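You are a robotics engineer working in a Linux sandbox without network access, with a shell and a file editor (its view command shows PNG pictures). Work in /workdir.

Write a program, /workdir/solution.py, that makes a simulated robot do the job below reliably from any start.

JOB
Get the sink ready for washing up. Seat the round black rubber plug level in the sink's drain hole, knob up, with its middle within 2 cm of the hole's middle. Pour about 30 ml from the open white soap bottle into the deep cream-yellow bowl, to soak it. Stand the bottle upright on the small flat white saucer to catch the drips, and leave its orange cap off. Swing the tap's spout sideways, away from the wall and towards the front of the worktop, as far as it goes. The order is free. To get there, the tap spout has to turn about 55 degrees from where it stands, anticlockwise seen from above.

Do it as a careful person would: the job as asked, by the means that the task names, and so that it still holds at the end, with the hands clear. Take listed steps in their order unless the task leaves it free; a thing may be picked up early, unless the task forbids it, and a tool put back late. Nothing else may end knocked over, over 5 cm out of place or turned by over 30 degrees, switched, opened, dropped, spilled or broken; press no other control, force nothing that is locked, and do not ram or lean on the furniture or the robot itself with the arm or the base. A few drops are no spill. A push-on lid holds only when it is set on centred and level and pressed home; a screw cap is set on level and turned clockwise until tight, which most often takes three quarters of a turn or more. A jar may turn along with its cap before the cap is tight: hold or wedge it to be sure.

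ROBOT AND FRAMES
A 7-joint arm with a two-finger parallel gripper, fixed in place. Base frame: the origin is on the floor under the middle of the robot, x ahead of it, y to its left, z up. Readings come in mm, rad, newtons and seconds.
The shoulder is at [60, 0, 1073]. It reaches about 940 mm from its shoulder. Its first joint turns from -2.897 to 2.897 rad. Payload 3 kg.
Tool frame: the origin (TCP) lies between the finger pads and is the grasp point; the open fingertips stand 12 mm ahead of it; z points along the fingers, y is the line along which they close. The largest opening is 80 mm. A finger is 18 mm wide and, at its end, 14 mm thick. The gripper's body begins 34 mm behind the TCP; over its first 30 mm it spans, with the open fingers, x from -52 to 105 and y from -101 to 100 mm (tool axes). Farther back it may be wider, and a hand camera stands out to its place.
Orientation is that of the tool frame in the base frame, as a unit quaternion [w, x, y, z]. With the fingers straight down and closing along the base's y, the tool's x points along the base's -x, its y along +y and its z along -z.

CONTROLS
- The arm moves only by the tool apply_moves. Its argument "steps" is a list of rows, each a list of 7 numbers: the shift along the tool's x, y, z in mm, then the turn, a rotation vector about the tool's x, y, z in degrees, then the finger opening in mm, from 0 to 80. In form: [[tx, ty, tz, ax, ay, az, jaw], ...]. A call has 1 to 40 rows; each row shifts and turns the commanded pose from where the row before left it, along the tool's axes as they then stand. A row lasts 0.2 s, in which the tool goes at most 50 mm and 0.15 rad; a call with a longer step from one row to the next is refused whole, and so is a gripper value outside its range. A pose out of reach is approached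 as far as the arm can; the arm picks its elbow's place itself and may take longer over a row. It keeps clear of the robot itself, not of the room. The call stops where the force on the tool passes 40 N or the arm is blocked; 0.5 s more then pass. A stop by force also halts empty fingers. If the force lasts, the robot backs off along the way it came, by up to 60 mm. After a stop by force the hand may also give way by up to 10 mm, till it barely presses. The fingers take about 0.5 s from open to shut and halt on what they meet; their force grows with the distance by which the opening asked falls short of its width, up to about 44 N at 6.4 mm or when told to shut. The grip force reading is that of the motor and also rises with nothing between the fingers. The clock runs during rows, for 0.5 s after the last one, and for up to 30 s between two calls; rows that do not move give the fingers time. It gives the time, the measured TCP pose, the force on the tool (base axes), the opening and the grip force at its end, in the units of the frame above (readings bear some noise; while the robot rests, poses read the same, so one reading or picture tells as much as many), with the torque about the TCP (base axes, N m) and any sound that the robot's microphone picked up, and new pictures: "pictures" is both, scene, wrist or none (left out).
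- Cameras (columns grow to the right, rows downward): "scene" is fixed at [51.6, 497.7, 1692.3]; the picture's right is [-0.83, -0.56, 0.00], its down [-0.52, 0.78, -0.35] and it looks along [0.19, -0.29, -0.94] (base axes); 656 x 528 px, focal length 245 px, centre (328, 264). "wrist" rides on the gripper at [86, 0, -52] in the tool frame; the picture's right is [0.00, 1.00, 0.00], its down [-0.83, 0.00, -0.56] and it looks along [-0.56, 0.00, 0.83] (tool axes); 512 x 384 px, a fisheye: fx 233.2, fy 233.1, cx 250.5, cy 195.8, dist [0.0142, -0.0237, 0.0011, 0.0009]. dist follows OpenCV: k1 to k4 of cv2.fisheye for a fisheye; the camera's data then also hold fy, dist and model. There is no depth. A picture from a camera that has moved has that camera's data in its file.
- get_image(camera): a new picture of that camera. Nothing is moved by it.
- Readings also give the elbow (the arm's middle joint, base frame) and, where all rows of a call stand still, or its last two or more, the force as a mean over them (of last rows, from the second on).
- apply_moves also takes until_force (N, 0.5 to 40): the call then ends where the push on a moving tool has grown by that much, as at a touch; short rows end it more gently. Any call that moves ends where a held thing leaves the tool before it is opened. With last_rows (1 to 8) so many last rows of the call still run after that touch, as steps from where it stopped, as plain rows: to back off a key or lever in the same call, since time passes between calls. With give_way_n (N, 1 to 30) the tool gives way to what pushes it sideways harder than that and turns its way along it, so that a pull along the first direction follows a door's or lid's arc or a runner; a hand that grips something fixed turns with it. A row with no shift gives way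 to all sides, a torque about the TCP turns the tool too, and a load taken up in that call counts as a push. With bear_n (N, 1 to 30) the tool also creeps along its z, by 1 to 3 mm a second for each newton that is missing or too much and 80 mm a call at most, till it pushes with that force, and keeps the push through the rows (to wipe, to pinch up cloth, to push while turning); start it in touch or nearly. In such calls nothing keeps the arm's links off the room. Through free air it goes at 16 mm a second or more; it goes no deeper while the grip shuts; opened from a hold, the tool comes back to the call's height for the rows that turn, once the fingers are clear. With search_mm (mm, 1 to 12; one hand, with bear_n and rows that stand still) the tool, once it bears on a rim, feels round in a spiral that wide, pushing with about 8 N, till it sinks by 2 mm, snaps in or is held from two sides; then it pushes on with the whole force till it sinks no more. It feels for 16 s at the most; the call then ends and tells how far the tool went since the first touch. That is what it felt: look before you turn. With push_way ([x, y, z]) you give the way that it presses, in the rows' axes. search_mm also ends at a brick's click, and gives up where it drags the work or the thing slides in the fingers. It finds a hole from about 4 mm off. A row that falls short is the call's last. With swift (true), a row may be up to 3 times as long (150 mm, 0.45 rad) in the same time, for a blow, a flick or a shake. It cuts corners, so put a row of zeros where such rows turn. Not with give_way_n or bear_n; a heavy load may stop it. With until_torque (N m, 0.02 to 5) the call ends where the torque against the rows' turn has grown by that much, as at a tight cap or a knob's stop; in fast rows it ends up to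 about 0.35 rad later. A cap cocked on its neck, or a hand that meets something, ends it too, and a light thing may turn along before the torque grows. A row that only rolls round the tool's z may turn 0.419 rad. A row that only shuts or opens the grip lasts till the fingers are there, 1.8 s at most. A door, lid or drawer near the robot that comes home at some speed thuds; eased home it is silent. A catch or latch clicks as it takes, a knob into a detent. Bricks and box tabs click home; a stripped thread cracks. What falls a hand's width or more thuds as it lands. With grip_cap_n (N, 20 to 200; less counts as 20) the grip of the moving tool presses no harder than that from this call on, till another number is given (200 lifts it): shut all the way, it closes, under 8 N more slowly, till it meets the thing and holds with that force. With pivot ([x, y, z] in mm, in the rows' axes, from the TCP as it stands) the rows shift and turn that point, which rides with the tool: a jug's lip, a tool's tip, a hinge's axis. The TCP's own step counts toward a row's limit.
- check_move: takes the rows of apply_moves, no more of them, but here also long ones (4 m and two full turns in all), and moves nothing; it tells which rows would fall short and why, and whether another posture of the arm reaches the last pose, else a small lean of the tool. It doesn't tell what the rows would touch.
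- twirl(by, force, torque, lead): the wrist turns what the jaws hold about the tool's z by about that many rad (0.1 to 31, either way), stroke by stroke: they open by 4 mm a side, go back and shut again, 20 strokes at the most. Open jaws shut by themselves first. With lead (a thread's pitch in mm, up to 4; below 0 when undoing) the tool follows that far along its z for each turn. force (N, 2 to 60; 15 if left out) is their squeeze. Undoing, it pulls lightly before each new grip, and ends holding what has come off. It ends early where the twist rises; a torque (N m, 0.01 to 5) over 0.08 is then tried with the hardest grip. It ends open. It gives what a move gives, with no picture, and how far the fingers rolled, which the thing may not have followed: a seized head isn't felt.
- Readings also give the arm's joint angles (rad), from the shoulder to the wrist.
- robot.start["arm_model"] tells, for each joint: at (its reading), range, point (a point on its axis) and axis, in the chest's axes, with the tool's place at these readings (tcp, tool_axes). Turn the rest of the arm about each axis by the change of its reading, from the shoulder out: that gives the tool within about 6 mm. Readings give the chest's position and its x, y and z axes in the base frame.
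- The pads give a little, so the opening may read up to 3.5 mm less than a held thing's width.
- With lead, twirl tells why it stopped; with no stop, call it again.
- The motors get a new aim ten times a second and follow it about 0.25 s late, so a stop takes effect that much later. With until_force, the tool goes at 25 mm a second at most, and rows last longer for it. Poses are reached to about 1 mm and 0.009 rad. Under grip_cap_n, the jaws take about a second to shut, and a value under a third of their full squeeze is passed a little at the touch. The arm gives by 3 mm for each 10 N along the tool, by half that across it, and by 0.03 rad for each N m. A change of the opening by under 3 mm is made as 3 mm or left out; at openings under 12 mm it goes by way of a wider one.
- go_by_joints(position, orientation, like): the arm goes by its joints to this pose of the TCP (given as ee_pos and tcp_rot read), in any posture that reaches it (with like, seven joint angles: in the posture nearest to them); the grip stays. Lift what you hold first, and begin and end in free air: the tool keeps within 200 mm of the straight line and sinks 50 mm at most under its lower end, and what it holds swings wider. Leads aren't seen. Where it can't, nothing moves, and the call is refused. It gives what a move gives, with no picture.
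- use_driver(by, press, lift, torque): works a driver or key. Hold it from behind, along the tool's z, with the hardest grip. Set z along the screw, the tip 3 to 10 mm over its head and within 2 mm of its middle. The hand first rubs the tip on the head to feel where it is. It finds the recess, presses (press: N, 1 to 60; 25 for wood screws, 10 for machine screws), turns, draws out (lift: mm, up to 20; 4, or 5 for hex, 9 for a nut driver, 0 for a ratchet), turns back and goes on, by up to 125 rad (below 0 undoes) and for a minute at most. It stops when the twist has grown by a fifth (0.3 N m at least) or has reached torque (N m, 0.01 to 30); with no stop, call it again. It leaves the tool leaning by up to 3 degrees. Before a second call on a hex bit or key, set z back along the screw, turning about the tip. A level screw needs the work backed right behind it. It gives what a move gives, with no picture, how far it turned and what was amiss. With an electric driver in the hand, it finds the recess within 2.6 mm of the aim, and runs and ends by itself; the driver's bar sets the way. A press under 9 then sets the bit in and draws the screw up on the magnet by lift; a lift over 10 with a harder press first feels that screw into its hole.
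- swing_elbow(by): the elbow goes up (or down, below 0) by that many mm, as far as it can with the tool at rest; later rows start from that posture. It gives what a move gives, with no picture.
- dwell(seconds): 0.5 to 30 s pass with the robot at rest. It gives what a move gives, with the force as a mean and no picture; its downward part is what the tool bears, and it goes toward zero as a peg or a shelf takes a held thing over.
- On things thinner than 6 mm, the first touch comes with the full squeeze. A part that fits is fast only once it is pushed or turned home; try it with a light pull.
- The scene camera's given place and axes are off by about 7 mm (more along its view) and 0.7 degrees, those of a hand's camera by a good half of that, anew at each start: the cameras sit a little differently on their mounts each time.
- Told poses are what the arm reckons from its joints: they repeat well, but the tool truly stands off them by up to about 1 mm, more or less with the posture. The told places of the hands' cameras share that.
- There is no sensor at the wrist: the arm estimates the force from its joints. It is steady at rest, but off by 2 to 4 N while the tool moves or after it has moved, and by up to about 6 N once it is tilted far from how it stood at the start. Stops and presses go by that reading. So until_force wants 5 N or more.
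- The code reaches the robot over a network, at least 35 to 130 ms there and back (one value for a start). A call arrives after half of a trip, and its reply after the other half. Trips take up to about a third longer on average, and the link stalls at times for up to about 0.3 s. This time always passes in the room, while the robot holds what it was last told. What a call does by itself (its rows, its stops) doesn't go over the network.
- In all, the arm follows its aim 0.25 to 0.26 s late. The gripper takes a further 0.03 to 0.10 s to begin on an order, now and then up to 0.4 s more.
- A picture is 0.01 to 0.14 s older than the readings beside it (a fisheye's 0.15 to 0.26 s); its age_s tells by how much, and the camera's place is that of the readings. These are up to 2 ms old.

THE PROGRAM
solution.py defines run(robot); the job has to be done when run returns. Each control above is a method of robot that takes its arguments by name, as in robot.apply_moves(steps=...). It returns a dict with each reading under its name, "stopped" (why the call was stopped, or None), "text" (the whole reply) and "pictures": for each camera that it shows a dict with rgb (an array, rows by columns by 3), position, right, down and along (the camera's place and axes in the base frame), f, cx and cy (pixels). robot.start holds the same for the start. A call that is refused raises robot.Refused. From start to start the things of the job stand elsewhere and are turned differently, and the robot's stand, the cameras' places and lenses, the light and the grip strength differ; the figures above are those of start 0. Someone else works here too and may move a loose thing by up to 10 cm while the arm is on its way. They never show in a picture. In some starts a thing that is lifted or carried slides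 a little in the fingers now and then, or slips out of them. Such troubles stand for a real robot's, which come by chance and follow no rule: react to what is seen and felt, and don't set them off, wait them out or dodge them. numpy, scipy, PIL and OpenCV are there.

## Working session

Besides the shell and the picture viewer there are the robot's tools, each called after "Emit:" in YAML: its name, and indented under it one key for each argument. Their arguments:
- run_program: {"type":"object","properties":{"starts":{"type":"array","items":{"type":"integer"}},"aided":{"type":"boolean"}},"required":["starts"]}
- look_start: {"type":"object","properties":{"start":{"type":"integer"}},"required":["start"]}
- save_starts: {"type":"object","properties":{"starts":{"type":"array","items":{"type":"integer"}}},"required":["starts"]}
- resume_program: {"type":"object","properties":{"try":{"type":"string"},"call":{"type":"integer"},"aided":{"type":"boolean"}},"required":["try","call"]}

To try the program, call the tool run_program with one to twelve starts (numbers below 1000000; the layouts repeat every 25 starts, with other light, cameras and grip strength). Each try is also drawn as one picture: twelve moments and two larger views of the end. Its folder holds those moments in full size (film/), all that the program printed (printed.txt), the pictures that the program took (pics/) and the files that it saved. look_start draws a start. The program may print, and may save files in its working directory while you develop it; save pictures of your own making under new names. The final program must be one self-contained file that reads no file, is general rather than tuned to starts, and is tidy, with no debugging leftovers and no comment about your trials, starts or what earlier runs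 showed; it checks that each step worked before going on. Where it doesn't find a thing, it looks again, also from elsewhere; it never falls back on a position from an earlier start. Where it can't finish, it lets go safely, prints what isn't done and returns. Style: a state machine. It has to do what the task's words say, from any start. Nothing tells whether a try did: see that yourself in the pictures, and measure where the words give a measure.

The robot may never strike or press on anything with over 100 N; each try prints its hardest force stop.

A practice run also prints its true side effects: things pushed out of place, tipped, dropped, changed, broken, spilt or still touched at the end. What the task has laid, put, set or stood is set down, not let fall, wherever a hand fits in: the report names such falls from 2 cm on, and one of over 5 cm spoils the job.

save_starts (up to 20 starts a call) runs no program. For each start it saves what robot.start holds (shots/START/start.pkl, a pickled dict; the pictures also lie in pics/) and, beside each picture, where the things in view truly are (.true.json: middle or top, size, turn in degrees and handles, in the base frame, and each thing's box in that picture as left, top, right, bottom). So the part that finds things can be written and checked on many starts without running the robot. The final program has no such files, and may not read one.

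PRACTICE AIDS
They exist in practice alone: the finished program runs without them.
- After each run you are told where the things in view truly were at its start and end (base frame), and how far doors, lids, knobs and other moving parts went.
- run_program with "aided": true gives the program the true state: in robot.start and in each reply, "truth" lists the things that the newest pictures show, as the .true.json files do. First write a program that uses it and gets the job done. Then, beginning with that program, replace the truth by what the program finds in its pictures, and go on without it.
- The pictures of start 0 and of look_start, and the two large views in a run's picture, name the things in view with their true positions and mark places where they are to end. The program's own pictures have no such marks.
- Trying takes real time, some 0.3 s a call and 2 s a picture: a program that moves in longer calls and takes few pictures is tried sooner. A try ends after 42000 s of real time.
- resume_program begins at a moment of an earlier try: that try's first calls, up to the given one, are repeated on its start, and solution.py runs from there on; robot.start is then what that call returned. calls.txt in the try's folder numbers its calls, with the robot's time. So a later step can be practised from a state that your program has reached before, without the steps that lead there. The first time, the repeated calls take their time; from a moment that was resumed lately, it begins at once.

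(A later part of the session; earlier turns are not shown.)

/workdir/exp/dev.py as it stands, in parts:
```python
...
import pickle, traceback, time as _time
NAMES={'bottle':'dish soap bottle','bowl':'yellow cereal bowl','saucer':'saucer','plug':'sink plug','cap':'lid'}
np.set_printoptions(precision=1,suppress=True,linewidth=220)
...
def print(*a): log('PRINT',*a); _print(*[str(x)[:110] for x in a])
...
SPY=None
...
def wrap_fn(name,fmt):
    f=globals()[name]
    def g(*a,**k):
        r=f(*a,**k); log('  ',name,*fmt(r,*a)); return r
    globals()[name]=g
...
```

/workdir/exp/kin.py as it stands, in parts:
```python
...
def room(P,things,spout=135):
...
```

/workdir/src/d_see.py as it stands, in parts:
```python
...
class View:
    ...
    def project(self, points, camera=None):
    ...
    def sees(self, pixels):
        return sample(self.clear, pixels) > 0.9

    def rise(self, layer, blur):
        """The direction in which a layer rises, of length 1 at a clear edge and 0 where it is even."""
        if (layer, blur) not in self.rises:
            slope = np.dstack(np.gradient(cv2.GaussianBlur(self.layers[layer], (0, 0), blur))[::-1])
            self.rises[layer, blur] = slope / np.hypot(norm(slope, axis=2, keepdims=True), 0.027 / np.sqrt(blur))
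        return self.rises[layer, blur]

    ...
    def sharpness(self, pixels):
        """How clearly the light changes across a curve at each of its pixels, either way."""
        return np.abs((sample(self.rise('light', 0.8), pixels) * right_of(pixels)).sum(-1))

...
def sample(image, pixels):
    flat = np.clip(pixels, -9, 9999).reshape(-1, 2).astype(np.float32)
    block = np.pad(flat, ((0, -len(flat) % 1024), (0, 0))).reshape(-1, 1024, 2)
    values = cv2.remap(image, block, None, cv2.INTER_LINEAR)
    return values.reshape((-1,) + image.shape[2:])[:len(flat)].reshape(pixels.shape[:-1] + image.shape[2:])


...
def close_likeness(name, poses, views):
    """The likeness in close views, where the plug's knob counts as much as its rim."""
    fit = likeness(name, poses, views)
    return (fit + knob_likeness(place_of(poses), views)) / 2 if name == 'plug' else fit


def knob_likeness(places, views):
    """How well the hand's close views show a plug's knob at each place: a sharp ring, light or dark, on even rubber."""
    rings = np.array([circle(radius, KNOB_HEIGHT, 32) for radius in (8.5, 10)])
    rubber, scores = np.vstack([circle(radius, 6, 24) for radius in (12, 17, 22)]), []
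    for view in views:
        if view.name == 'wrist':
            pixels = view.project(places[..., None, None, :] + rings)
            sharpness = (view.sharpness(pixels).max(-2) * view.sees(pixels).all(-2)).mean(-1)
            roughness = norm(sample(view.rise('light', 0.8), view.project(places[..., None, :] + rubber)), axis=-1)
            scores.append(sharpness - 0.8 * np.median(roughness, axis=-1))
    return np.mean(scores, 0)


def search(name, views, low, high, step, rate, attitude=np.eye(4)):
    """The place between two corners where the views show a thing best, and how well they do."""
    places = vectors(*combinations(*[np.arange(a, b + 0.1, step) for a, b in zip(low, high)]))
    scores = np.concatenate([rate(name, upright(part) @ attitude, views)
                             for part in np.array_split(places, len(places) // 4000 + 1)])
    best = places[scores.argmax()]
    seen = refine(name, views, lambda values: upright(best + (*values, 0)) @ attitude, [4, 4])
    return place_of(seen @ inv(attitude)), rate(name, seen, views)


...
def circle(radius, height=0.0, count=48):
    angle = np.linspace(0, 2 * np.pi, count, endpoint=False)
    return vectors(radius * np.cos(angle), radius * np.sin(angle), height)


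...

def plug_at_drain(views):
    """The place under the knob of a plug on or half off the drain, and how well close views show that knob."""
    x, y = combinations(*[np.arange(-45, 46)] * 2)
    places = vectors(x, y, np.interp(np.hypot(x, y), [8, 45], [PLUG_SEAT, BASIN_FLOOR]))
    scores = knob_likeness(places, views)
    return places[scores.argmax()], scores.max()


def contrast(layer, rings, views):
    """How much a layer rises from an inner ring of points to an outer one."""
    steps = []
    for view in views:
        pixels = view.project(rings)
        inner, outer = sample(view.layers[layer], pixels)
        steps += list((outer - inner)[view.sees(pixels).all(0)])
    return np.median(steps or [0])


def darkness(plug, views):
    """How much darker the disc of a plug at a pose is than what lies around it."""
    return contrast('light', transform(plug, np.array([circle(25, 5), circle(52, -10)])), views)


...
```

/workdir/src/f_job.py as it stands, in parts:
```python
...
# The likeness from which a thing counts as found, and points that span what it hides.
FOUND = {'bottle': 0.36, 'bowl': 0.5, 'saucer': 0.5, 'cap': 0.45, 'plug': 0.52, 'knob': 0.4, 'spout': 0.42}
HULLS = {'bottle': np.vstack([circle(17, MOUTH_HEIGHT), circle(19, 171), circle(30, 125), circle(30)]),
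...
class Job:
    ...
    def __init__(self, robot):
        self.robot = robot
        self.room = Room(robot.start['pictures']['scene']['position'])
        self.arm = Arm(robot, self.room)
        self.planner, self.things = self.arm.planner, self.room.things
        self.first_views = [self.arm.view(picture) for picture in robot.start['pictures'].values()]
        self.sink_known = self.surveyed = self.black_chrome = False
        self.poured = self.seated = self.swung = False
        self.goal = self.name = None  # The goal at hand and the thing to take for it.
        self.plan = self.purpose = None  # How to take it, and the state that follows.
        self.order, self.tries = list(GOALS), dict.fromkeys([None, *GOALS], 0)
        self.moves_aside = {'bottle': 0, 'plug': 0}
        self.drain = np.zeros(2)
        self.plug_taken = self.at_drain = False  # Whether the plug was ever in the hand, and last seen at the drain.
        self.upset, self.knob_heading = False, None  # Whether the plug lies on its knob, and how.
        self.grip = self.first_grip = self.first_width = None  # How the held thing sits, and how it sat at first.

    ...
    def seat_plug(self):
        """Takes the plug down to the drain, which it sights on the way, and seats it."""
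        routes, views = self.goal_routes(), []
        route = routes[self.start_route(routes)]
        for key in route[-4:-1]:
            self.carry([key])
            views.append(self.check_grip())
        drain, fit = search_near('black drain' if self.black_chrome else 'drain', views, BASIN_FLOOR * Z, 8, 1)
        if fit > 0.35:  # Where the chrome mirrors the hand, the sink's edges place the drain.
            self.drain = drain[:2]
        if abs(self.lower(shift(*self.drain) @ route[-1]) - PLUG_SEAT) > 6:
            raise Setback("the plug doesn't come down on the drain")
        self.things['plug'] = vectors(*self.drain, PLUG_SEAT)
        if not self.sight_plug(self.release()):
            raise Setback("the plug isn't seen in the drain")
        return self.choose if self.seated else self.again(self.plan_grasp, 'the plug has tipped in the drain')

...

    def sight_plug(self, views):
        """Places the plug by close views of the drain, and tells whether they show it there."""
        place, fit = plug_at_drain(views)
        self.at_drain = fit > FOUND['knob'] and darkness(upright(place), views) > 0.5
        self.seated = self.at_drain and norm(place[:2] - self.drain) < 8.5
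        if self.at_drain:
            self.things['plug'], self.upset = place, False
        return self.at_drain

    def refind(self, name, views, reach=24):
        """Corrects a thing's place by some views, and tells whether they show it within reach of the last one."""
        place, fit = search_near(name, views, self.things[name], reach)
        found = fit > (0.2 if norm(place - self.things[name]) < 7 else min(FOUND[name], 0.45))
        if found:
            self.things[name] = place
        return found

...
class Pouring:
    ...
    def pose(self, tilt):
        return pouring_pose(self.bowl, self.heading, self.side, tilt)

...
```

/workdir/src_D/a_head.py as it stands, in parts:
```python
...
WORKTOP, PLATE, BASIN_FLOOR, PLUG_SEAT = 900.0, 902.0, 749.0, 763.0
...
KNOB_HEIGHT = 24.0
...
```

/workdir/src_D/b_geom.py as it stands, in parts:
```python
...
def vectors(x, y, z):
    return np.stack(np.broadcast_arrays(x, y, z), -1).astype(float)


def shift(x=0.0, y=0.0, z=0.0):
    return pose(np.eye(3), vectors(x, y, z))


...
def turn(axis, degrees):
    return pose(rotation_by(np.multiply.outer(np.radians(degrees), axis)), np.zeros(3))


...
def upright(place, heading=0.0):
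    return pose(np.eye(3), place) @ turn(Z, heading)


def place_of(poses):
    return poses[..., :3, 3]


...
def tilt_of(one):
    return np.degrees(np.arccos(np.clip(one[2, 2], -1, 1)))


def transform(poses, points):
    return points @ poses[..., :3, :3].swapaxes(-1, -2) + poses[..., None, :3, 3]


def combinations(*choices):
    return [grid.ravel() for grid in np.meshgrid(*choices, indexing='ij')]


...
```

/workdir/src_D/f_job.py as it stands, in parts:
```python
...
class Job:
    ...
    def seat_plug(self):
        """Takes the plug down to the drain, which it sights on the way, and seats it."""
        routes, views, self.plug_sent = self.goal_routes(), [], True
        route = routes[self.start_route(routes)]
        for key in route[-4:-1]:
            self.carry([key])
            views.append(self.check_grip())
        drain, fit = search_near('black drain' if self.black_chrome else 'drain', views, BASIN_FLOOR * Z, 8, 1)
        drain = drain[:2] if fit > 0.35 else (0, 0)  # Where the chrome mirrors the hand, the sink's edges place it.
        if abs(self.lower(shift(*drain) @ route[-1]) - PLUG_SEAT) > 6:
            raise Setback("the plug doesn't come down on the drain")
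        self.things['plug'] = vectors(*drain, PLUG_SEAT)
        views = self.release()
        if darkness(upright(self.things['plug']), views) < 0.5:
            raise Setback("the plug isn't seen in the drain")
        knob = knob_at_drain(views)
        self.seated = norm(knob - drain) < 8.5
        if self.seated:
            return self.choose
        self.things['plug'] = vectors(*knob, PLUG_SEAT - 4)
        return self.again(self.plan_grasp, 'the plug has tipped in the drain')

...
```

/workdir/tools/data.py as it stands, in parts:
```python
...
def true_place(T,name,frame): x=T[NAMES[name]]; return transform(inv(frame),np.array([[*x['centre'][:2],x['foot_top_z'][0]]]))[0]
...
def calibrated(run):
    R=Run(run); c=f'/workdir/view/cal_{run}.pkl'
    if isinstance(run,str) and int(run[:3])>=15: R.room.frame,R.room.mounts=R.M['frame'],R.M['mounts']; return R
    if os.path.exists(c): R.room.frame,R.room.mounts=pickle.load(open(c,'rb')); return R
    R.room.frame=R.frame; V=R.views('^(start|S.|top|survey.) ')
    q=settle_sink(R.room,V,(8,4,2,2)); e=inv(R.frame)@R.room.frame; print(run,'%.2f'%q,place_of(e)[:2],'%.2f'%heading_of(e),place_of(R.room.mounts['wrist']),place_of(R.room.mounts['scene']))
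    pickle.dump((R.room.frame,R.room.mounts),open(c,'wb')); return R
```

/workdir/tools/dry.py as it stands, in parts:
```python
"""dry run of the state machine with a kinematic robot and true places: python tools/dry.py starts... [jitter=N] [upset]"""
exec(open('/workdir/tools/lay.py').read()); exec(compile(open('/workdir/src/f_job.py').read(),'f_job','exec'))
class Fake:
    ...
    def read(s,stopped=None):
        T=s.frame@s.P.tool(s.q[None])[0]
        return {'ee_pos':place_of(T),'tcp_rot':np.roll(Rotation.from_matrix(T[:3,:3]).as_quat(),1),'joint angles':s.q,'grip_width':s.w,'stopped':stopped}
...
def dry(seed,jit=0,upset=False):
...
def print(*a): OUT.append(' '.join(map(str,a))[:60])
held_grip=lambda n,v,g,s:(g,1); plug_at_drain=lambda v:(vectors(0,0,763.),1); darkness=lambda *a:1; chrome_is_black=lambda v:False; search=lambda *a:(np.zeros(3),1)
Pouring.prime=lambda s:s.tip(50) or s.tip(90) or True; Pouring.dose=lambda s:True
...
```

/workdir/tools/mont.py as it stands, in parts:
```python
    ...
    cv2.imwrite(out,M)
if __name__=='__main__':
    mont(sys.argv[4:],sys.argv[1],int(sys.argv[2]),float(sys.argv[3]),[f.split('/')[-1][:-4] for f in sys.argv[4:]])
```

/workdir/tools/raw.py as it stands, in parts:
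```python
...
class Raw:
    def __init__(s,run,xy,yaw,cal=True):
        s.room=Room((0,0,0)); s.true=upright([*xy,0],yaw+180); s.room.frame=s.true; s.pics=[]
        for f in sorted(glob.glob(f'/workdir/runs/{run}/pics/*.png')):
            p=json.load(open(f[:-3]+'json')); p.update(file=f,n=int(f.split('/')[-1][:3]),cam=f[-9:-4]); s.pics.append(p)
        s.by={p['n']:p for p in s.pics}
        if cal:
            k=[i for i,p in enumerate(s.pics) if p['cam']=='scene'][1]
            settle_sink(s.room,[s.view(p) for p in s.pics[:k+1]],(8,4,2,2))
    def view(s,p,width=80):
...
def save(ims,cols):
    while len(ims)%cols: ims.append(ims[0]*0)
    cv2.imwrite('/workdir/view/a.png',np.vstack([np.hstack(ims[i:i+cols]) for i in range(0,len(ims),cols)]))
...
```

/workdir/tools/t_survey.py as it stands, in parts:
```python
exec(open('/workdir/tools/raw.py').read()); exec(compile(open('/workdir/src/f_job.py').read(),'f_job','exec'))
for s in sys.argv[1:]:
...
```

```bash
cd /workdir && for s in 122 35 102 224 3 108 117 121; do echo == $s; grep -E "plug_at_drain|OFFSET|PRINT|^PLAN|TOUCH" runs/036_start$s/log.txt | cut -c1-120 | uniq | head -24; done
```

```text
== 122
   plug_at_drain [-32.   26.  750.4] 0.58 dark -0.03 true [  78.3 -335.   902. ] 0
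PLAN BY_KNOB 52.5 20.6 [ 0.3  0.  -0.9] roll 1.0
PRINT Once more: the plug has been moved.
PLAN BY_KNOB 52.5 7.1 [ 0.2  0.  -1. ] roll 1.0
OFFSET (np.float64(-21.90791746102529), np.float64(-2.0107591901824984))
TOUCH plug 763.9 true [-21.4  -2.  762. ]
PRINT seat_plug: forced
   plug_at_drain [-21.  -2. 758.] 0.53 dark 0.91 true [-21.4  -3.4 747. ] 17
PLAN BY_KNOB -60.0 13.4 [ 0.2  0.  -1. ] roll 1.0
TOUCH plug 900.8 true [ -82.9 -233.2  900. ]
PLAN BY_KNOB 60.0 6.9 [ 0.2  0.  -1. ] roll 1.0
OFFSET (np.float64(-6.080755472967325), np.float64(6.635089515445736))
TOUCH plug 763.7 true [ -4.4   6.5 763. ]
PRINT seat_plug: forced
   plug_at_drain [ -8.   10.  761.2] 0.59 dark 0.98 true [ -8.    8.7 743. ] 24
PLAN BY_KNOB -37.5 11.8 [ 0.2  0.  -1. ] roll 1.0
TOUCH plug 905.6 true [ -78.  -231.1  897. ]
PLAN BY_KNOB 105.0 9.5 [ 0.2  0.  -1. ] roll 1.0
TOUCH plug 760.6 true [ -0.2   0.9 758. ]
   plug_at_drain [  0.   4. 763.] 0.53 dark 1.04 true [  1.2  -0.5 763. ] 0
PRINT All done.
== 35
   plug_at_drain [-32.   26.  750.4] 0.56 dark 0.01 true [ -94.9 -279.8  902. ] 0
PLAN BY_KNOB -60.0 6.9 [ 0.2  0.  -1. ] roll 1.0
OFFSET (np.float64(21.953547918680727), np.float64(-1.4288925019710645))
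TOUCH plug 763.0 true [ 20.3  -1.9 762. ]
PRINT seat_plug: forced
   plug_at_drain [-34.   25.  750.1] 0.56 dark -0.00 true [ 23.1  -1.9 747. ] 17
PRINT Not done: seating the plug
== 102
   plug_at_drain [-33.   26.  750.1] 0.59 dark -0.00 true [  42.8 -249.2  902. ] 0
PLAN BY_KNOB_ASLANT -45.0 8.2 [ 0.7  0.  -0.7] roll -1.0
TOUCH plug 902.3 true [ -83.1 -252.2  902. ]
PLAN BY_KNOB -60.0 6.9 [ 0.2  0.  -1. ] roll 1.0
OFFSET (np.float64(3.679950737768093), np.float64(-49.86439574052412))
TOUCH plug 749.2 true [  3.5 -47.7 749. ]
PRINT seat_plug: forced
   plug_at_drain [-36.   22.  750.1] 0.58 dark -0.02 true [  3.5 -47.7 749. ] 0
PLAN BY_KNOB_ASLANT -52.5 43.4 [ 0.4  0.  -0.9] roll -1.0
TOUCH plug 902.1 true [ -81. -226.  902.]
PLAN BY_KNOB 127.5 11.4 [ 0.2  0.  -1. ] roll 1.0
OFFSET (np.float64(12.1690325905324), np.float64(18.32797440555176))
TOUCH plug 763.3 true [ 11.9  20.2 763. ]
PRINT seat_plug: forced
   plug_at_drain [-34.   26.  749.8] 0.55 dark 0.00 true [ 12.6  22.3 745. ] 16
PRINT Not done: seating the plug
== 224
   plug_at_drain [-34.   25.  750.1] 0.52 dark -0.05 true [ -83.3 -342.2  902. ] 0
PLAN BY_KNOB -60.0 6.9 [ 0.2  0.  -1. ] roll 1.0
OFFSET (np.float64(46.68534477467023), np.float64(-17.901915631299666))
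TOUCH plug 749.1 true [ 48.3 -18.3 749. ]
PRINT seat_plug: forced
PRINT inspect_drain: no free way for the arm
PRINT survey: no free way for the arm
PRINT Not done: seating the plug
== 3
   plug_at_drain [-36.   24.  749.7] 0.44 dark 0.03 true [ -78.8 -297.3  902. ] 0
PLAN BY_KNOB -37.5 6.8 [ 0.2  0.  -1. ] roll 1.0
OFFSET (np.float64(24.75630629130097), np.float64(-43.44105545231714))
TOUCH plug 748.1 true [ 25.4 -43.4 749. ]
PRINT seat_plug: forced
   plug_at_drain [ 28. -42. 749.] 0.44 dark 1.10 true [ 25.4 -44.4 749. ] 1
PLAN BY_KNOB -37.5 6.8 [ 0.2  0.  -1. ] roll 1.0
PRINT plan_grasp: no grasp of the plug is in reach
   plug_at_drain [ 26. -38. 749.] 0.44 dark 1.11 true [ 25.4 -44.4 749. ] 1
PLAN BY_KNOB -37.5 6.8 [ 0.2  0.  -1. ] roll 1.0
PRINT plan_grasp: no grasp of the plug is in reach
   plug_at_drain [ 26. -39. 749.] 0.49 dark 1.09 true [ 25.4 -44.4 749. ] 1
PLAN BY_KNOB -37.5 6.8 [ 0.2  0.  -1. ] roll 1.0
PRINT plan_grasp: no grasp of the plug is in reach
   plug_at_drain [ 27. -41. 749.] 0.43 dark 1.11 true [ 25.4 -44.4 749. ] 1
PLAN BY_KNOB -37.5 6.8 [ 0.2  0.  -1. ] roll 1.0
PRINT plan_grasp: no grasp of the plug is in reach
   plug_at_drain [ 25. -38. 749.] 0.48 dark 1.08 true [ 25.4 -44.4 749. ] 1
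PLAN BY_KNOB -37.5 6.8 [ 0.2  0.  -1. ] roll 1.0
PRINT plan_grasp: no grasp of the plug is in reach
   plug_at_drain [ 27. -39. 749.] 0.46 dark 1.08 true [ 25.4 -44.4 749. ] 1
PLAN BY_KNOB -37.5 6.8 [ 0.2  0.  -1. ] roll 1.0
PRINT plan_grasp: no grasp of the plug is in reach
   plug_at_drain [ 27. -39. 749.] 0.44 dark 1.12 true [ 25.4 -44.4 749. ] 1
== 108
   plug_at_drain [ -7.   42.  749.9] 0.51 dark 0.05 true [  76.9 -239.1  902. ] 0
PLAN BY_KNOB_ASLANT -37.5 27.0 [ 0.8  0.  -0.6] roll -1.0
TOUCH plug 902.2 true [ -82.2 -229.7  902. ]
PLAN BY_KNOB -82.5 9.3 [ 0.2  0.  -1. ] roll 1.0
OFFSET (np.float64(13.691620654244923), np.float64(-17.220322989428908))
TOUCH plug 761.1 true [ 12.9 -17.7 759. ]
PRINT seat_plug: forced
   plug_at_drain [ -6.  42. 750.] 0.54 dark 0.05 true [ 11.4 -16.3 746. ] 18
PLAN BY_KNOB_ASLANT -90.0 66.5 [ 0.4  0.  -0.9] roll -1.0
PRINT close_in: stopped in row 5: the force on the tool changed by as much as was asked; the commanded pose now lies on 
   plug_at_drain [ -6.  42. 750.] 0.51 dark 0.03 true [ 12.1 -19.8 746. ] 17
PLAN BY_RIM 135.0 60.0 [-0.3  0.  -0.9] roll -1.0
PRINT move_clear: no free way for the plug
   plug_at_drain [ -6.  42. 750.] 0.51 dark 0.02 true [ 12.9 -20.5 747. ] 16
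PLAN BY_RIM 135.0 60.0 [-0.3  0.  -0.9] roll -1.0
PRINT plan_grasp: no grasp of the plug is in reach
   plug_at_drain [-22.   37.  749.7] 0.49 dark 0.03 true [ 12.9 -20.5 747. ] 16
PLAN BY_RIM 135.0 60.0 [-0.3  0.  -0.9] roll -1.0
PRINT plan_grasp: no grasp of the plug is in reach
   plug_at_drain [ -7.   41.  750.3] 0.49 dark 0.01 true [ 12.9 -20.5 747. ] 16
PLAN BY_RIM 135.0 60.0 [-0.3  0.  -0.9] roll -1.0
PRINT plan_grasp: no grasp of the plug is in reach
   plug_at_drain [ -8.   41.  750.2] 0.53 dark 0.01 true [ 12.9 -20.5 747. ] 16
PLAN BY_KNOB_ASLANT -90.0 83.7 [ 0.4  0.  -0.9] roll -1.0
== 117
   plug_at_drain [ -7.   42.  749.9] 0.43 dark 0.04 true [ -49.6 -309.7  902. ] 0
PLAN BY_KNOB -45.0 7.5 [ 0.2  0.  -1. ] roll 1.0
PRINT Once more: the plug has been moved.
PLAN BY_KNOB -60.0 7.6 [ 0.2  0.  -1. ] roll 1.0
OFFSET (np.float64(1.9867383833060086), np.float64(8.777976452252457))
TOUCH plug 762.9 true [  4.3   9.3 763. ]
PRINT seat_plug: forced
   plug_at_drain [-37.   21.  749.9] 0.45 dark 0.02 true [  4.3  15.3 746. ] 23
PLAN BY_KNOB -105.0 22.5 [ 0.2  0.  -1. ] roll -1.0
PRINT close_in: stopped in row 5: the force on the tool changed by as much as was asked; the commanded pose now lies on 
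   plug_at_drain [  6.   17.  759.2] 0.47 dark 1.35 true [  5.3  16.3 746. ] 22
PLAN BY_KNOB -52.5 15.6 [ 0.2  0.  -1. ] roll 1.0
TOUCH plug 903.5 true [ -80.6 -231.7  900. ]
PLAN BY_KNOB 112.5 7.3 [ 0.2  0.  -1. ] roll 1.0
OFFSET (np.float64(-20.98928127102819), np.float64(6.591666839704902))
TOUCH plug 759.4 true [-20.7   8.3 757. ]
PRINT seat_plug: forced
   plug_at_drain [-23.    7.  756.9] 0.49 dark 1.07 true [-22.7   7.3 745. ] 17
PLAN BY_KNOB -45.0 10.2 [ 0.2  0.  -1. ] roll 1.0
TOUCH plug 902.4 true [ -78.6 -231.7  899. ]
PLAN BY_KNOB 97.5 10.4 [ 0.2  0.  -1. ] roll 1.0
PRINT seat_plug: stopped in row 15: the held thing left the tool; the commanded pose is now the measured one
   plug_at_drain [-33.   21.  751.2] 0.46 dark -0.04 true [ -90.6 -234.7  902. ] 0
PLAN BY_KNOB 120.0 7.2 [ 0.2  0.  -1. ] roll 1.0
== 121
   plug_at_drain [-34.   24.  750.3] 0.42 dark -0.00 true [-124.5 -339.6  902. ] 0
PLAN BY_KNOB -105.0 11.7 [ 0.2  0.  -1. ] roll -1.0
OFFSET (np.float64(4.692096635780691), np.float64(7.680119085046503))
TOUCH plug 763.6 true [  3.7   8.9 763. ]
PRINT seat_plug: forced
   plug_at_drain [-36.   22.  750.1] 0.51 dark 0.01 true [  5.2  13.1 744. ] 23
PLAN BY_RIM 126.0 46.8 [-0.3  0.  -0.9] roll -1.0
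PRINT grasp: the fingers have shut to 40 mm, which is not on the plug
   plug_at_drain [ -9.   11.  760.6] 0.55 dark 1.39 true [ -8.3   9.6 745. ] 23
PLAN BY_KNOB -45.0 10.6 [ 0.2  0.  -1. ] roll 1.0
TOUCH plug 904.8 true [ -76.3 -232.2  899. ]
PLAN BY_KNOB 105.0 7.1 [ 0.2  0.  -1. ] roll 1.0
OFFSET (np.float64(9.555681425433477), np.float64(-49.07839598535822))
TOUCH plug 749.5 true [  9.4 -49.1 749. ]
PRINT seat_plug: forced
   plug_at_drain [-40.    8.  750.6] 0.44 dark 0.03 true [  9.4 -49.1 749. ] 0
PLAN BY_KNOB_ASLANT -67.5 44.3 [ 0.6  0.  -0.8] roll -1.0
TOUCH plug 901.1 true [ -81.3 -227.2  902. ]
PLAN BY_KNOB -37.5 11.6 [ 0.2  0.  -1. ] roll -1.0
TOUCH plug 763.8 true [ -0.5   1.8 763. ]
   plug_at_drain [ -2.  -1. 763.] 0.50 dark 1.54 true [ -0.5   1.8 763. ] 1
PRINT All done.
```

```bash
cd /workdir && sed -n '/OFFSET/,$p' runs/036_start224/log.txt | cut -c1-190 | head -40; echo; grep -n "inspect_drain" runs/036_start224/log.txt | head -12 | cut -c1-190
```

```text
OFFSET (np.float64(46.68534477467023), np.float64(-17.901915631299666))
54 seat_plug apply7 t 88.5 p [ 45.4 -15.7 799.3] z [ 12 -12 -98] F [-0.2 -0.4  1.1] w 19.8 30.3   
56 seat_plug get_i0 t 89.6 p [ 45.3 -15.9 799.3] z [ 13 -12 -98] F [-0.4 -0.1  0.8] w 19.8 29.9  pic15 
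57 seat_plug apply1 t 90.4 p [ 45.  -16.3 799.1] z [ 12 -13 -98] F [0.5 0.8 0.9] w 19.8 29.9   
58 seat_plug apply15 t 94.2 p [ 47.6 -17.9 774. ] z [ 12 -13 -98] F [ 0.4 -0.   2.1] w 19.8 30.2   STOP stopped in row 15: the force on the tool changed by as much as was asked; the commande
TOUCH plug 749.1 true [ 48.3 -18.3 749. ]
CPU seat_plug 0.4
PRINT seat_plug: forced
STATE recover plug
60 recover apply40 t 97.0 p [ 47.4 -17.8 774. ] z [ 12 -13 -98] F [ 0.6 -0.4  1.8] w 19.8 30.3   STOP stopped in row 3: the force on the tool changed by as much as was asked; the commanded p
61 recover apply2 t 98.1 p [ 47.6 -17.8 774. ] z [ 12 -13 -98] F [ 1.3 -0.4  1.3] w 43.8 0.0   
CPU recover 0.1
STATE inspect_drain None
62 inspect_drain apply2 t 99.8 p [ 47.6 -17.8 774. ] z [ 12 -13 -98] F [ 1.1 -0.4  1. ] w 79.8 0.0   
CPU inspect_drain 1.2
PRINT inspect_drain: no free way for the arm
STATE recover None
CPU recover 0.0
STATE survey None
CPU survey 1.1
FRAME err [ 0.5 -0.8  0. ] 0.01 [1.3 1.6 6.9]
PRINT survey: no free way for the arm
STATE recover None
CPU recover 0.0
STATE survey None
CPU survey 1.1
FRAME err [ 0.5 -0.8  0. ] 0.01 [1.3 1.6 6.9]
PRINT survey: no free way for the arm
STATE recover None
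CPU recover 0.0
STATE survey None
CPU survey 1.1
FRAME err [ 0.5 -0.8  0. ] 0.01 [1.3 1.6 6.9]
PRINT survey: no free way for the arm
STATE recover None
CPU recover 0.0
STATE survey None
CPU survey 1.2
FRAME err [ 0.5 -0.8  0. ] 0.01 [1.3 1.6 6.9]
PRINT survey: no free way for the arm

55:STATE inspect_drain None
56:14 inspect_drain go_by0 t 36.1 p [ -62.9 -304.1 1135.3] z [ -6  28 -96] F [ 0.5  2.6 -1.2] w 80.0 0.1 q [ 23 -11  16 121  20  76  75]  
57:15 inspect_drain go_by0 t 37.5 p [ -64.8 -151.3 1149.9] z [  -4    5 -100] F [2.2 0.2 1. ] w 80.0 0.0 q [ 43  -9  19 117   6  74  72]  
58:16 inspect_drain go_by0 t 38.9 p [-116.6   10.  1175.8] z [ 15  -9 -99] F [ 0.7 -0.4  0.3] w 80.0 0.1 q [ 63  -7  20 112  -7  71  71]  
59:17 inspect_drain apply13 t 42.1 p [-15.8   9.4 894.4] z [ 16  -9 -98] F [ 0.1  2.6 -0.2] w 80.0 0.0   
60:19 inspect_drain get_i0 t 43.2 p [-15.8   9.2 894.7] z [ 16  -9 -98] F [ 0.2  2.5 -0.3] w 80.0 0.1  pic5 
62:CPU inspect_drain 0.8
116:STATE inspect_drain None
117:62 inspect_drain apply2 t 99.8 p [ 47.6 -17.8 774. ] z [ 12 -13 -98] F [ 1.1 -0.4  1. ] w 79.8 0.0   
118:CPU inspect_drain 1.2
119:PRINT inspect_drain: no free way for the arm
```

```bash
cd /workdir && export OMP_NUM_THREADS=1 OPENBLAS_NUM_THREADS=1 && cat > tools/t_knob.py <<'P'
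exec(open('/workdir/tools/raw.py').read())
def cases(rx='03[5-9]_start*'):
    C=[]
    for d in sorted(glob.glob('/workdir/runs/'+rx)):
        R=calibrated(d.split('/')[-1]); P=R.pics
        for i,p in enumerate(P):
            if p['cam']!='wrist': continue
            if p['tag']=='inspect_drain': V=[p]
            elif p['tag']=='seat_plug' and p['width']>40 and P[i-1]['width']>40 and P[i-1]['tag']=='seat_plug': V=[P[i-1],p]
            else: continue
            t=true_place(p['T'],'plug',R.room.frame); C.append((d.split('/')[-1],p['n'],[R.view(x) for x in V],t,p['T']['sink plug'].get('tilt')))
    return C
if __name__=='__main__':
    C=cases('036*'); ims=[]; last=None
    for run,n,V,t,tilt in C:
        if last==(run,tuple(t.round())): continue
        last=(run,tuple(t.round()))
        v=V[-1]; c=v.project(np.array([[0,0,760.]]))[0]
        im=cv2.getRectSubPix(v.lens['rgb'][...,::-1].copy(),(180,180),(float(c[0]),float(c[1]))); cv2.putText(im,'%s/%d'%(run[9:],n),(2,12),0,.45,(0,0,255),1)
        u=v.project(plug_at_drain(V)[0][None]+24*Z)[0]-c+89.5; cv2.circle(im,(int(u[0]),int(u[1])),2,(0,255,0),-1); ims.append(im)
    save(ims,8); print(len(ims))
P
python tools/t_knob.py
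```

```text
32
```

View /workdir/view/a.png

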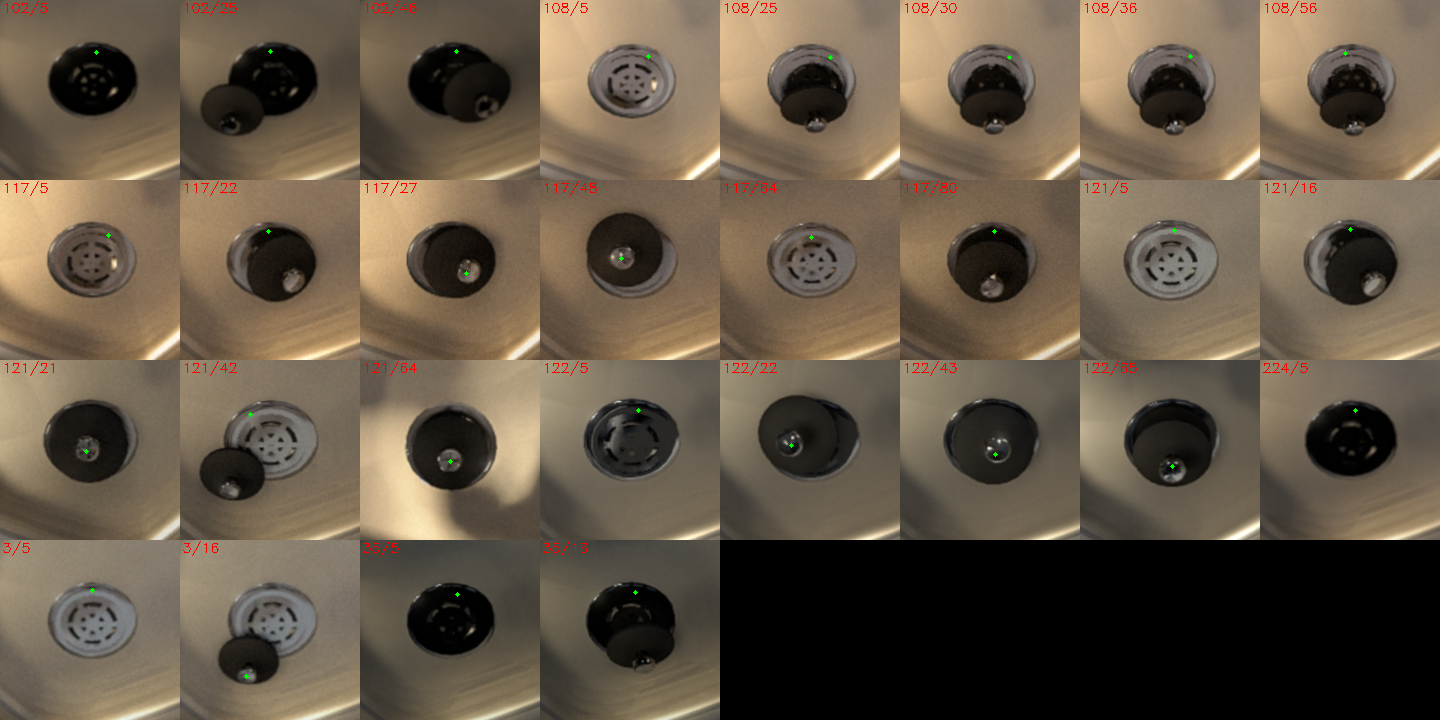

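```bash
cd /workdir && export OMP_NUM_THREADS=1 OPENBLAS_NUM_THREADS=1 && cat > tools/t_knob2.py <<'P'
__name__='x'; exec(open('/workdir/tools/t_knob.py').read())
def resting_poses():
    x,y=combinations(*[np.arange(-60,61,1.0)]*2); off=np.hypot(x,y)
    tilt=np.arctan((PLUG_SEAT-BASIN_FLOOR)/(off+25))
    leaning=upright(vectors(x,y,BASIN_FLOOR+32*np.sin(tilt)),np.degrees(np.arctan2(y,x)))@turn(Y,np.degrees(tilt))
    return np.vstack([shift(x,y,PLUG_SEAT)[off<9],leaning[(off>3)&(off<38)],shift(x,y,BASIN_FLOOR)[(off>33)&(off<60)]])
RP=resting_poses()
def parts(poses,views):
    out=[]
    for view in views:
        def ring(r,h,n): return view.project(transform(poses,circle(r,h,n)))
        def sharp(*rs): return np.max([view.sharpness(p)*view.sees(p) for p in rs],0).mean(-1)
        rub=np.concatenate([ring(r,6,24) for r in (12,17,22)],-2)
        floor=np.median(sample(view.layers['light'],view.project(circle(70,BASIN_FLOOR))))
        out.append([sharp(ring(8.5,24,32),ring(10,24,32)),np.median(norm(sample(view.rise('light',.8),rub),axis=-1),-1),sharp(ring(31.5,1.8,48),ring(31.2,5.2,48)),floor-np.percentile(sample(view.layers['light'],rub),70,axis=-1)])
    return np.mean(out,0)
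last=None; D=[]
for run,n,V,t,tilt in cases():
    if last==(run,tuple(t.round())): continue
    last=(run,tuple(t.round()))
    k,r,m,d=parts(RP,V); s=(k-.8*r+m)/2*(d>.3); i=s.argmax(); c=place_of(RP[i]@shift(z=13.5))
    print(run[4:],n,len(V),'true',t,tilt,'| got',c[:2],round(tilt_of(RP[i])),'err %.1f'%norm(c[:2]-t[:2]),'s %.2f knob %.2f rough %.2f rim %.2f dark %.2f'%(s[i],k[i],r[i],m[i],d[i]),'nogate',int(((k-.8*r+m)).argmax()==i))
P
python tools/t_knob2.py
```

```text
start224 67 2 true [ -0.9   0.7 763. ] 1 | got [-2. -2.] 0 err 2.9 s 0.66 knob 0.87 rough 0.53 rim 0.87 dark 1.18 nogate 1
start264 73 2 true [ -1.    1.6 763. ] 1 | got [3. 0.] 0 err 4.3 s 0.73 knob 0.92 rough 0.54 rim 0.97 dark 1.07 nogate 1
start292 70 2 true [  0.  -0. 762.] 1 | got [ 1. -2.] 0 err 2.2 s 0.68 knob 0.94 rough 0.56 rim 0.87 dark 1.30 nogate 1
start297 69 2 true [ -0.6   0.2 763. ] 0 | got [0. 2.] 0 err 1.9 s 0.67 knob 0.86 rough 0.52 rim 0.90 dark 1.03 nogate 1
start102 5 1 true [  42.8 -249.2  902. ] 0 | got [-8.  11.2] 23 err 265.3 s 0.50 knob 0.78 rough 0.68 rim 0.76 dark 1.80 nogate 1
start102 25 1 true [  3.5 -47.7 749. ] 0 | got [  9. -49.] 0 err 5.6 s 0.66 knob 0.88 rough 0.64 rim 0.95 dark 0.93 nogate 1
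start102 46 1 true [ 12.6  22.3 745. ] 16 | got [18.4 21.8] 16 err 5.8 s 0.72 knob 0.91 rough 0.55 rim 0.97 dark 1.12 nogate 1
start108 5 1 true [  76.9 -239.1  902. ] 0 | got [ -1.4 -17.6] 20 err 234.9 s 0.12 knob 0.33 rough 0.93 rim 0.65 dark 0.31 nogate 0
start108 25 1 true [ 11.4 -16.3 746. ] 18 | got [ 14.9 -16.1] 18 err 3.4 s 0.67 knob 0.87 rough 0.61 rim 0.96 dark 1.33 nogate 1
start108 30 1 true [ 12.1 -19.8 746. ] 17 | got [ 16.4 -20. ] 17 err 4.3 s 0.68 knob 0.89 rough 0.59 rim 0.94 dark 1.29 nogate 1
start108 36 1 true [ 12.9 -20.5 747. ] 16 | got [ 16.3 -21. ] 16 err 3.5 s 0.67 knob 0.88 rough 0.62 rim 0.95 dark 1.30 nogate 1
start108 56 1 true [ 13.6 -21.2 747. ] 16 | got [ 17.3 -21.9] 16 err 3.8 s 0.67 knob 0.86 rough 0.60 rim 0.96 dark 1.32 nogate 1
start117 5 1 true [ -49.6 -309.7  902. ] 0 | got [-4.6 13.8] 22 err 326.6 s 0.46 knob 0.71 rough 0.71 rim 0.78 dark 0.33 nogate 0
start117 22 1 true [  4.3  15.3 746. ] 23 | got [ 4.3 15.7] 21 err 0.4 s 0.71 knob 0.97 rough 0.62 rim 0.95 dark 1.25 nogate 1
start117 27 1 true [  5.3  16.3 746. ] 22 | got [ 4.3 15.7] 21 err 1.2 s 0.74 knob 0.98 rough 0.61 rim 0.98 dark 1.23 nogate 1
start117 48 1 true [-22.7   7.3 745. ] 17 | got [-21.    6.2] 18 err 2.0 s 0.75 knob 0.97 rough 0.52 rim 0.95 dark 0.98 nogate 1
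start117 64 1 true [ -90.6 -234.7  902. ] 0 | got [-8. -4.] 0 err 245.0 s 0.00 knob 0.59 rough 0.82 rim 0.67 dark -0.03 nogate 0
start117 80 2 true [  0.3   1.3 762. ] 2 | got [1. 2.] 0 err 0.9 s 0.67 knob 0.93 rough 0.65 rim 0.93 dark 1.05 nogate 1
start121 5 1 true [-124.5 -339.6  902. ] 0 | got [-8. -4.] 0 err 355.3 s 0.00 knob 0.56 rough 0.82 rim 0.76 dark -0.06 nogate 0
start121 16 1 true [  5.2  13.1 744. ] 23 | got [ 6.3 12.6] 22 err 1.3 s 0.74 knob 0.96 rough 0.55 rim 0.96 dark 1.27 nogate 1
start121 21 1 true [ -8.3   9.6 745. ] 23 | got [-7.  10.5] 23 err 1.6 s 0.76 knob 0.97 rough 0.50 rim 0.95 dark 1.17 nogate 1
start121 42 1 true [  9.4 -49.1 749. ] 0 | got [ 12. -49.] 0 err 2.6 s 0.71 knob 0.94 rough 0.62 rim 0.98 dark 1.04 nogate 1
start121 64 2 true [ -0.5   1.8 763. ] 1 | got [-2.  0.] 0 err 2.4 s 0.70 knob 0.97 rough 0.60 rim 0.91 dark 1.37 nogate 1
start122 5 1 true [  78.3 -335.   902. ] 0 | got [ 2.9 15.8] 21 err 358.8 s 0.46 knob 0.70 rough 0.70 rim 0.77 dark 0.77 nogate 1
start122 22 1 true [-21.4  -3.4 747. ] 17 | got [-21.2  -2.5] 18 err 0.9 s 0.73 knob 0.89 rough 0.43 rim 0.92 dark 0.73 nogate 1
start122 43 1 true [ -8.    8.7 743. ] 24 | got [-7.  10.5] 23 err 2.1 s 0.74 knob 0.93 rough 0.40 rim 0.86 dark 0.76 nogate 1
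start122 65 2 true [  1.2  -0.5 763. ] 0 | got [2. 1.] 0 err 1.7 s 0.71 knob 0.92 rough 0.55 rim 0.94 dark 0.92 nogate 1
start224 5 1 true [ -83.3 -342.2  902. ] 0 | got [ 1.4 15.9] 21 err 367.9 s 0.53 knob 0.76 rough 0.61 rim 0.78 dark 1.97 nogate 1
start3 5 1 true [ -78.8 -297.3  902. ] 0 | got [-8. -4.] 0 err 301.7 s 0.00 knob 0.54 rough 0.82 rim 0.68 dark -0.02 nogate 0
start3 16 1 true [ 25.4 -44.4 749. ] 1 | got [ 28. -42.] 0 err 3.5 s 0.70 knob 0.94 rough 0.62 rim 0.96 dark 1.16 nogate 1
start35 5 1 true [ -94.9 -279.8  902. ] 0 | got [-6.8 16.3] 20 err 308.9 s 0.53 knob 0.75 rough 0.63 rim 0.81 dark 1.86 nogate 1
start35 16 1 true [ 23.1  -1.9 747. ] 17 | got [26.8 -1.2] 16 err 3.7 s 0.62 knob 0.79 rough 0.63 rim 0.95 dark 1.08 nogate 1
```

```bash
cd /workdir && export OMP_NUM_THREADS=1 OPENBLAS_NUM_THREADS=1 && python - <<'P'
import re
p='src/d_see.py'; s=open(p).read()
a=s.index('def plug_at_drain'); b=s.index('def contrast')
s=s[:a]+'''def resting_poses():
    """The ways the plug can lie at the drain: level on the strainer's post, leaning on it, or flat beside it."""
    x, y = combinations(*[np.arange(-60, 61)] * 2)
    off = np.hypot(x, y)
    tilt = np.arctan((PLUG_SEAT - BASIN_FLOOR) / (off + 25))
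    leaning = upright(vectors(x, y, BASIN_FLOOR + 32 * np.sin(tilt)), np.degrees(np.arctan2(y, x)))
    return np.vstack([shift(x, y, PLUG_SEAT)[off < 9], (leaning @ turn(Y, np.degrees(tilt)))[(off > 3) & (off < 38)],
                      shift(x, y, BASIN_FLOOR)[(off > 33) & (off < 60)]])


def plug_at_drain(views):
    """The pose in which close views show the plug's knob and rim best at the drain, and how well they do."""
    poses, rims = resting_poses(), np.array([circle(31.5, 1.8), circle(31.2, 5.2)])
    scores = (knob_likeness(poses, views) + np.mean([ring_sharpness(poses, rims, view) for view in views], 0)) / 2
    return poses[scores.argmax()], scores.max()


'''+s[b:]
a=s.index('def knob_likeness'); b=s.index('def search(')
s=s[:a]+'''def knob_likeness(poses, views):
    """How well the hand's close views show the plug's knob at each pose: a sharp ring on even rubber."""
    rings = np.array([circle(radius, KNOB_HEIGHT, 32) for radius in (8.5, 10)])
    rubber, scores = transform(poses, np.vstack([circle(radius, 6, 24) for radius in (12, 17, 22)])), []
    for view in views:
        if view.name == 'wrist':
            roughness = norm(sample(view.rise('light', 0.8), view.project(rubber)), axis=-1)
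            scores.append(ring_sharpness(poses, rings, view) - 0.8 * np.median(roughness, axis=-1))
    return np.mean(scores, 0)


def ring_sharpness(poses, rings, view):
    """How clearly an edge, light or dark, runs all the way round along one or another of some rings at each pose."""
    pixels = view.project(transform(poses[..., None, :, :], rings))
    return (view.sharpness(pixels).max(-2) * view.sees(pixels).all(-2)).mean(-1)


'''+s[b:]
s=s.replace("knob_likeness(place_of(poses), views)","knob_likeness(poses, views)")
open(p,'w').write(s)

p='src/f_job.py'; s=open(p).read()
s=s.replace("'knob': 0.4,","'plug at drain': 0.58,")
s=s.replace("        self.drain = np.zeros(2)\n","")
s=s.replace("""        if fit > 0.35:  # Where the chrome mirrors the hand, the sink's edges place the drain.
            self.drain = drain[:2]
""","""        drain = drain[:2] if fit > 0.35 else (0, 0)  # Where the chrome mirrors the hand, the sink's edges place it.
""").replace("*self.drain","*drain")
a=s.index("    def sight_plug"); b=s.index("    def refind")
s=s[:a]+'''    def sight_plug(self, views):
        """Places the plug, under its knob, by close views of the drain, and tells whether they show it there."""
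        plug, fit = plug_at_drain(views)
        place = place_of(plug @ shift(z=KNOB_HEIGHT)) - KNOB_HEIGHT * Z
        self.at_drain = fit > FOUND['plug at drain'] and darkness(plug, views) > 0.5
        self.seated = self.at_drain and tilt_of(plug) < 5 and norm(place[:2]) < 10
        if self.at_drain:
            self.things['plug'], self.upset = place, False
        return self.at_drain

'''+s[b:]
open(p,'w').write(s)
p='exp/dev.py'; s=open(p).read()
s=re.sub(r"wrap_fn\('plug_at_drain'.*\n","wrap_fn('plug_at_drain',lambda r,v:(place_of(r[0]@shift(z=13.5)),'tilt %.0f %.2f dark %.2f'%(tilt_of(r[0]),r[1],darkness(r[0],v)),'true',SPY.place('plug'),SPY.T.get('sink plug',{}).get('tilt')))\n",s)
open(p,'w').write(s)
p='tools/dry.py'; s=open(p).read()
s=s.replace("plug_at_drain=lambda v:(vectors(0,0,763.),1);","plug_at_drain=lambda v:(shift(0,0,763.),1);")
open(p,'w').write(s)
P
cat > tools/t_knob3.py <<'P'
__name__='x'; exec(open('/workdir/tools/t_knob.py').read())
for run,n,V,t,tilt in cases(*sys.argv[1:]):
    t0=time.process_time(); P,s=plug_at_drain(V); c=place_of(P@shift(z=13.5))
    print(run[9:],n,len(V),tilt,round(tilt_of(P)),'err %.1f'%norm(c[:2]-t[:2]),'s %.2f dark %.2f'%(s,darkness(P,V)),'%.1fs'%(time.process_time()-t0),end=' | ')
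P
python tools/t_knob3.py; grep -n "darkness\|STATE survey" runs/036_start3/log.txt | head -3
```

```text
224 67 2 1 0 err 2.9 s 0.66 dark 1.28 0.7s | 264 73 2 1 0 err 4.3 s 0.73 dark 1.08 0.6s | 292 70 2 1 0 err 2.2 s 0.68 dark 1.41 0.6s | 297 69 2 0 0 err 1.9 s 0.67 dark 1.03 0.6s | 102 5 1 0 23 err 265.3 s 0.50 dark 2.04 0.3s | 102 25 1 0 0 err 5.6 s 0.66 dark 0.67 0.3s | 102 46 1 16 16 err 5.8 s 0.72 dark 1.08 0.3s | 108 5 1 0 0 err 255.6 s 0.44 dark 0.36 0.3s | 108 25 1 18 18 err 3.4 s 0.67 dark 1.32 0.3s | 108 30 1 17 17 err 4.3 s 0.68 dark 1.32 0.3s | 108 36 1 16 16 err 3.5 s 0.67 dark 1.30 0.3s | 108 41 1 16 17 err 3.6 s 0.67 dark 1.31 0.3s | 108 46 1 16 17 err 3.6 s 0.68 dark 1.30 0.3s | 108 51 1 16 16 err 5.0 s 0.68 dark 1.29 0.3s | 108 56 1 16 16 err 3.8 s 0.67 dark 1.28 0.3s | 117 5 1 0 20 err 329.0 s 0.46 dark 0.33 0.3s | 117 22 1 23 21 err 0.4 s 0.71 dark 1.28 0.3s | 117 27 1 22 21 err 1.2 s 0.74 dark 1.45 0.3s | 117 48 1 17 18 err 2.0 s 0.75 dark 1.07 0.3s | 117 64 1 0 21 err 267.6 s 0.47 dark 0.05 0.3s | 117 80 2 2 0 err 0.9 s 0.67 dark 1.16 0.6s | 117 81 1 2 0 err 0.5 s 0.72 dark 1.25 0.3s | 121 5 1 0 21 err 378.2 s 0.48 dark 0.01 0.3s | 121 16 1 23 22 err 1.3 s 0.74 dark 1.28 0.4s | 121 21 1 23 23 err 1.6 s 0.76 dark 1.32 0.3s | 121 42 1 0 0 err 2.6 s 0.71 dark 1.08 0.3s | 121 64 2 1 0 err 2.4 s 0.70 dark 1.55 0.6s | 122 5 1 0 21 err 358.8 s 0.46 dark 0.70 0.3s | 122 22 1 17 18 err 0.9 s 0.73 dark 0.91 0.3s | 122 43 1 24 23 err 2.1 s 0.74 dark 0.99 0.3s | 122 65 2 0 0 err 1.7 s 0.71 dark 1.05 0.6s | 224 5 1 0 21 err 367.9 s 0.53 dark 2.02 0.3s | 3 5 1 0 21 err 324.0 s 0.48 dark 0.03 0.3s | 3 16 1 1 0 err 3.5 s 0.70 dark 1.10 0.3s | 3 21 1 1 0 err 4.4 s 0.70 dark 1.09 0.3s | 3 30 1 1 0 err 4.4 s 0.72 dark 1.09 0.3s | 3 43 1 1 0 err 3.7 s 0.70 dark 1.11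 0.3s | 3 56 1 1 0 err 3.7 s 0.72 dark 1.08 0.3s | 3 69 1 1 0 err 3.7 s 0.71 dark 1.06 0.3s | 3 74 1 1 0 err 5.6 s 0.69 dark 1.12 0.3s | 3 79 1 1 0 err 3.5 s 0.70 dark 1.13 0.3s | 35 5 1 0 20 err 308.9 s 0.53 dark 1.90 0.3s | 35 16 1 17 16 err 3.7 s 0.62 dark 1.01 0.3s | 7:STATE survey None
99:STATE survey None
136:STATE survey None
```

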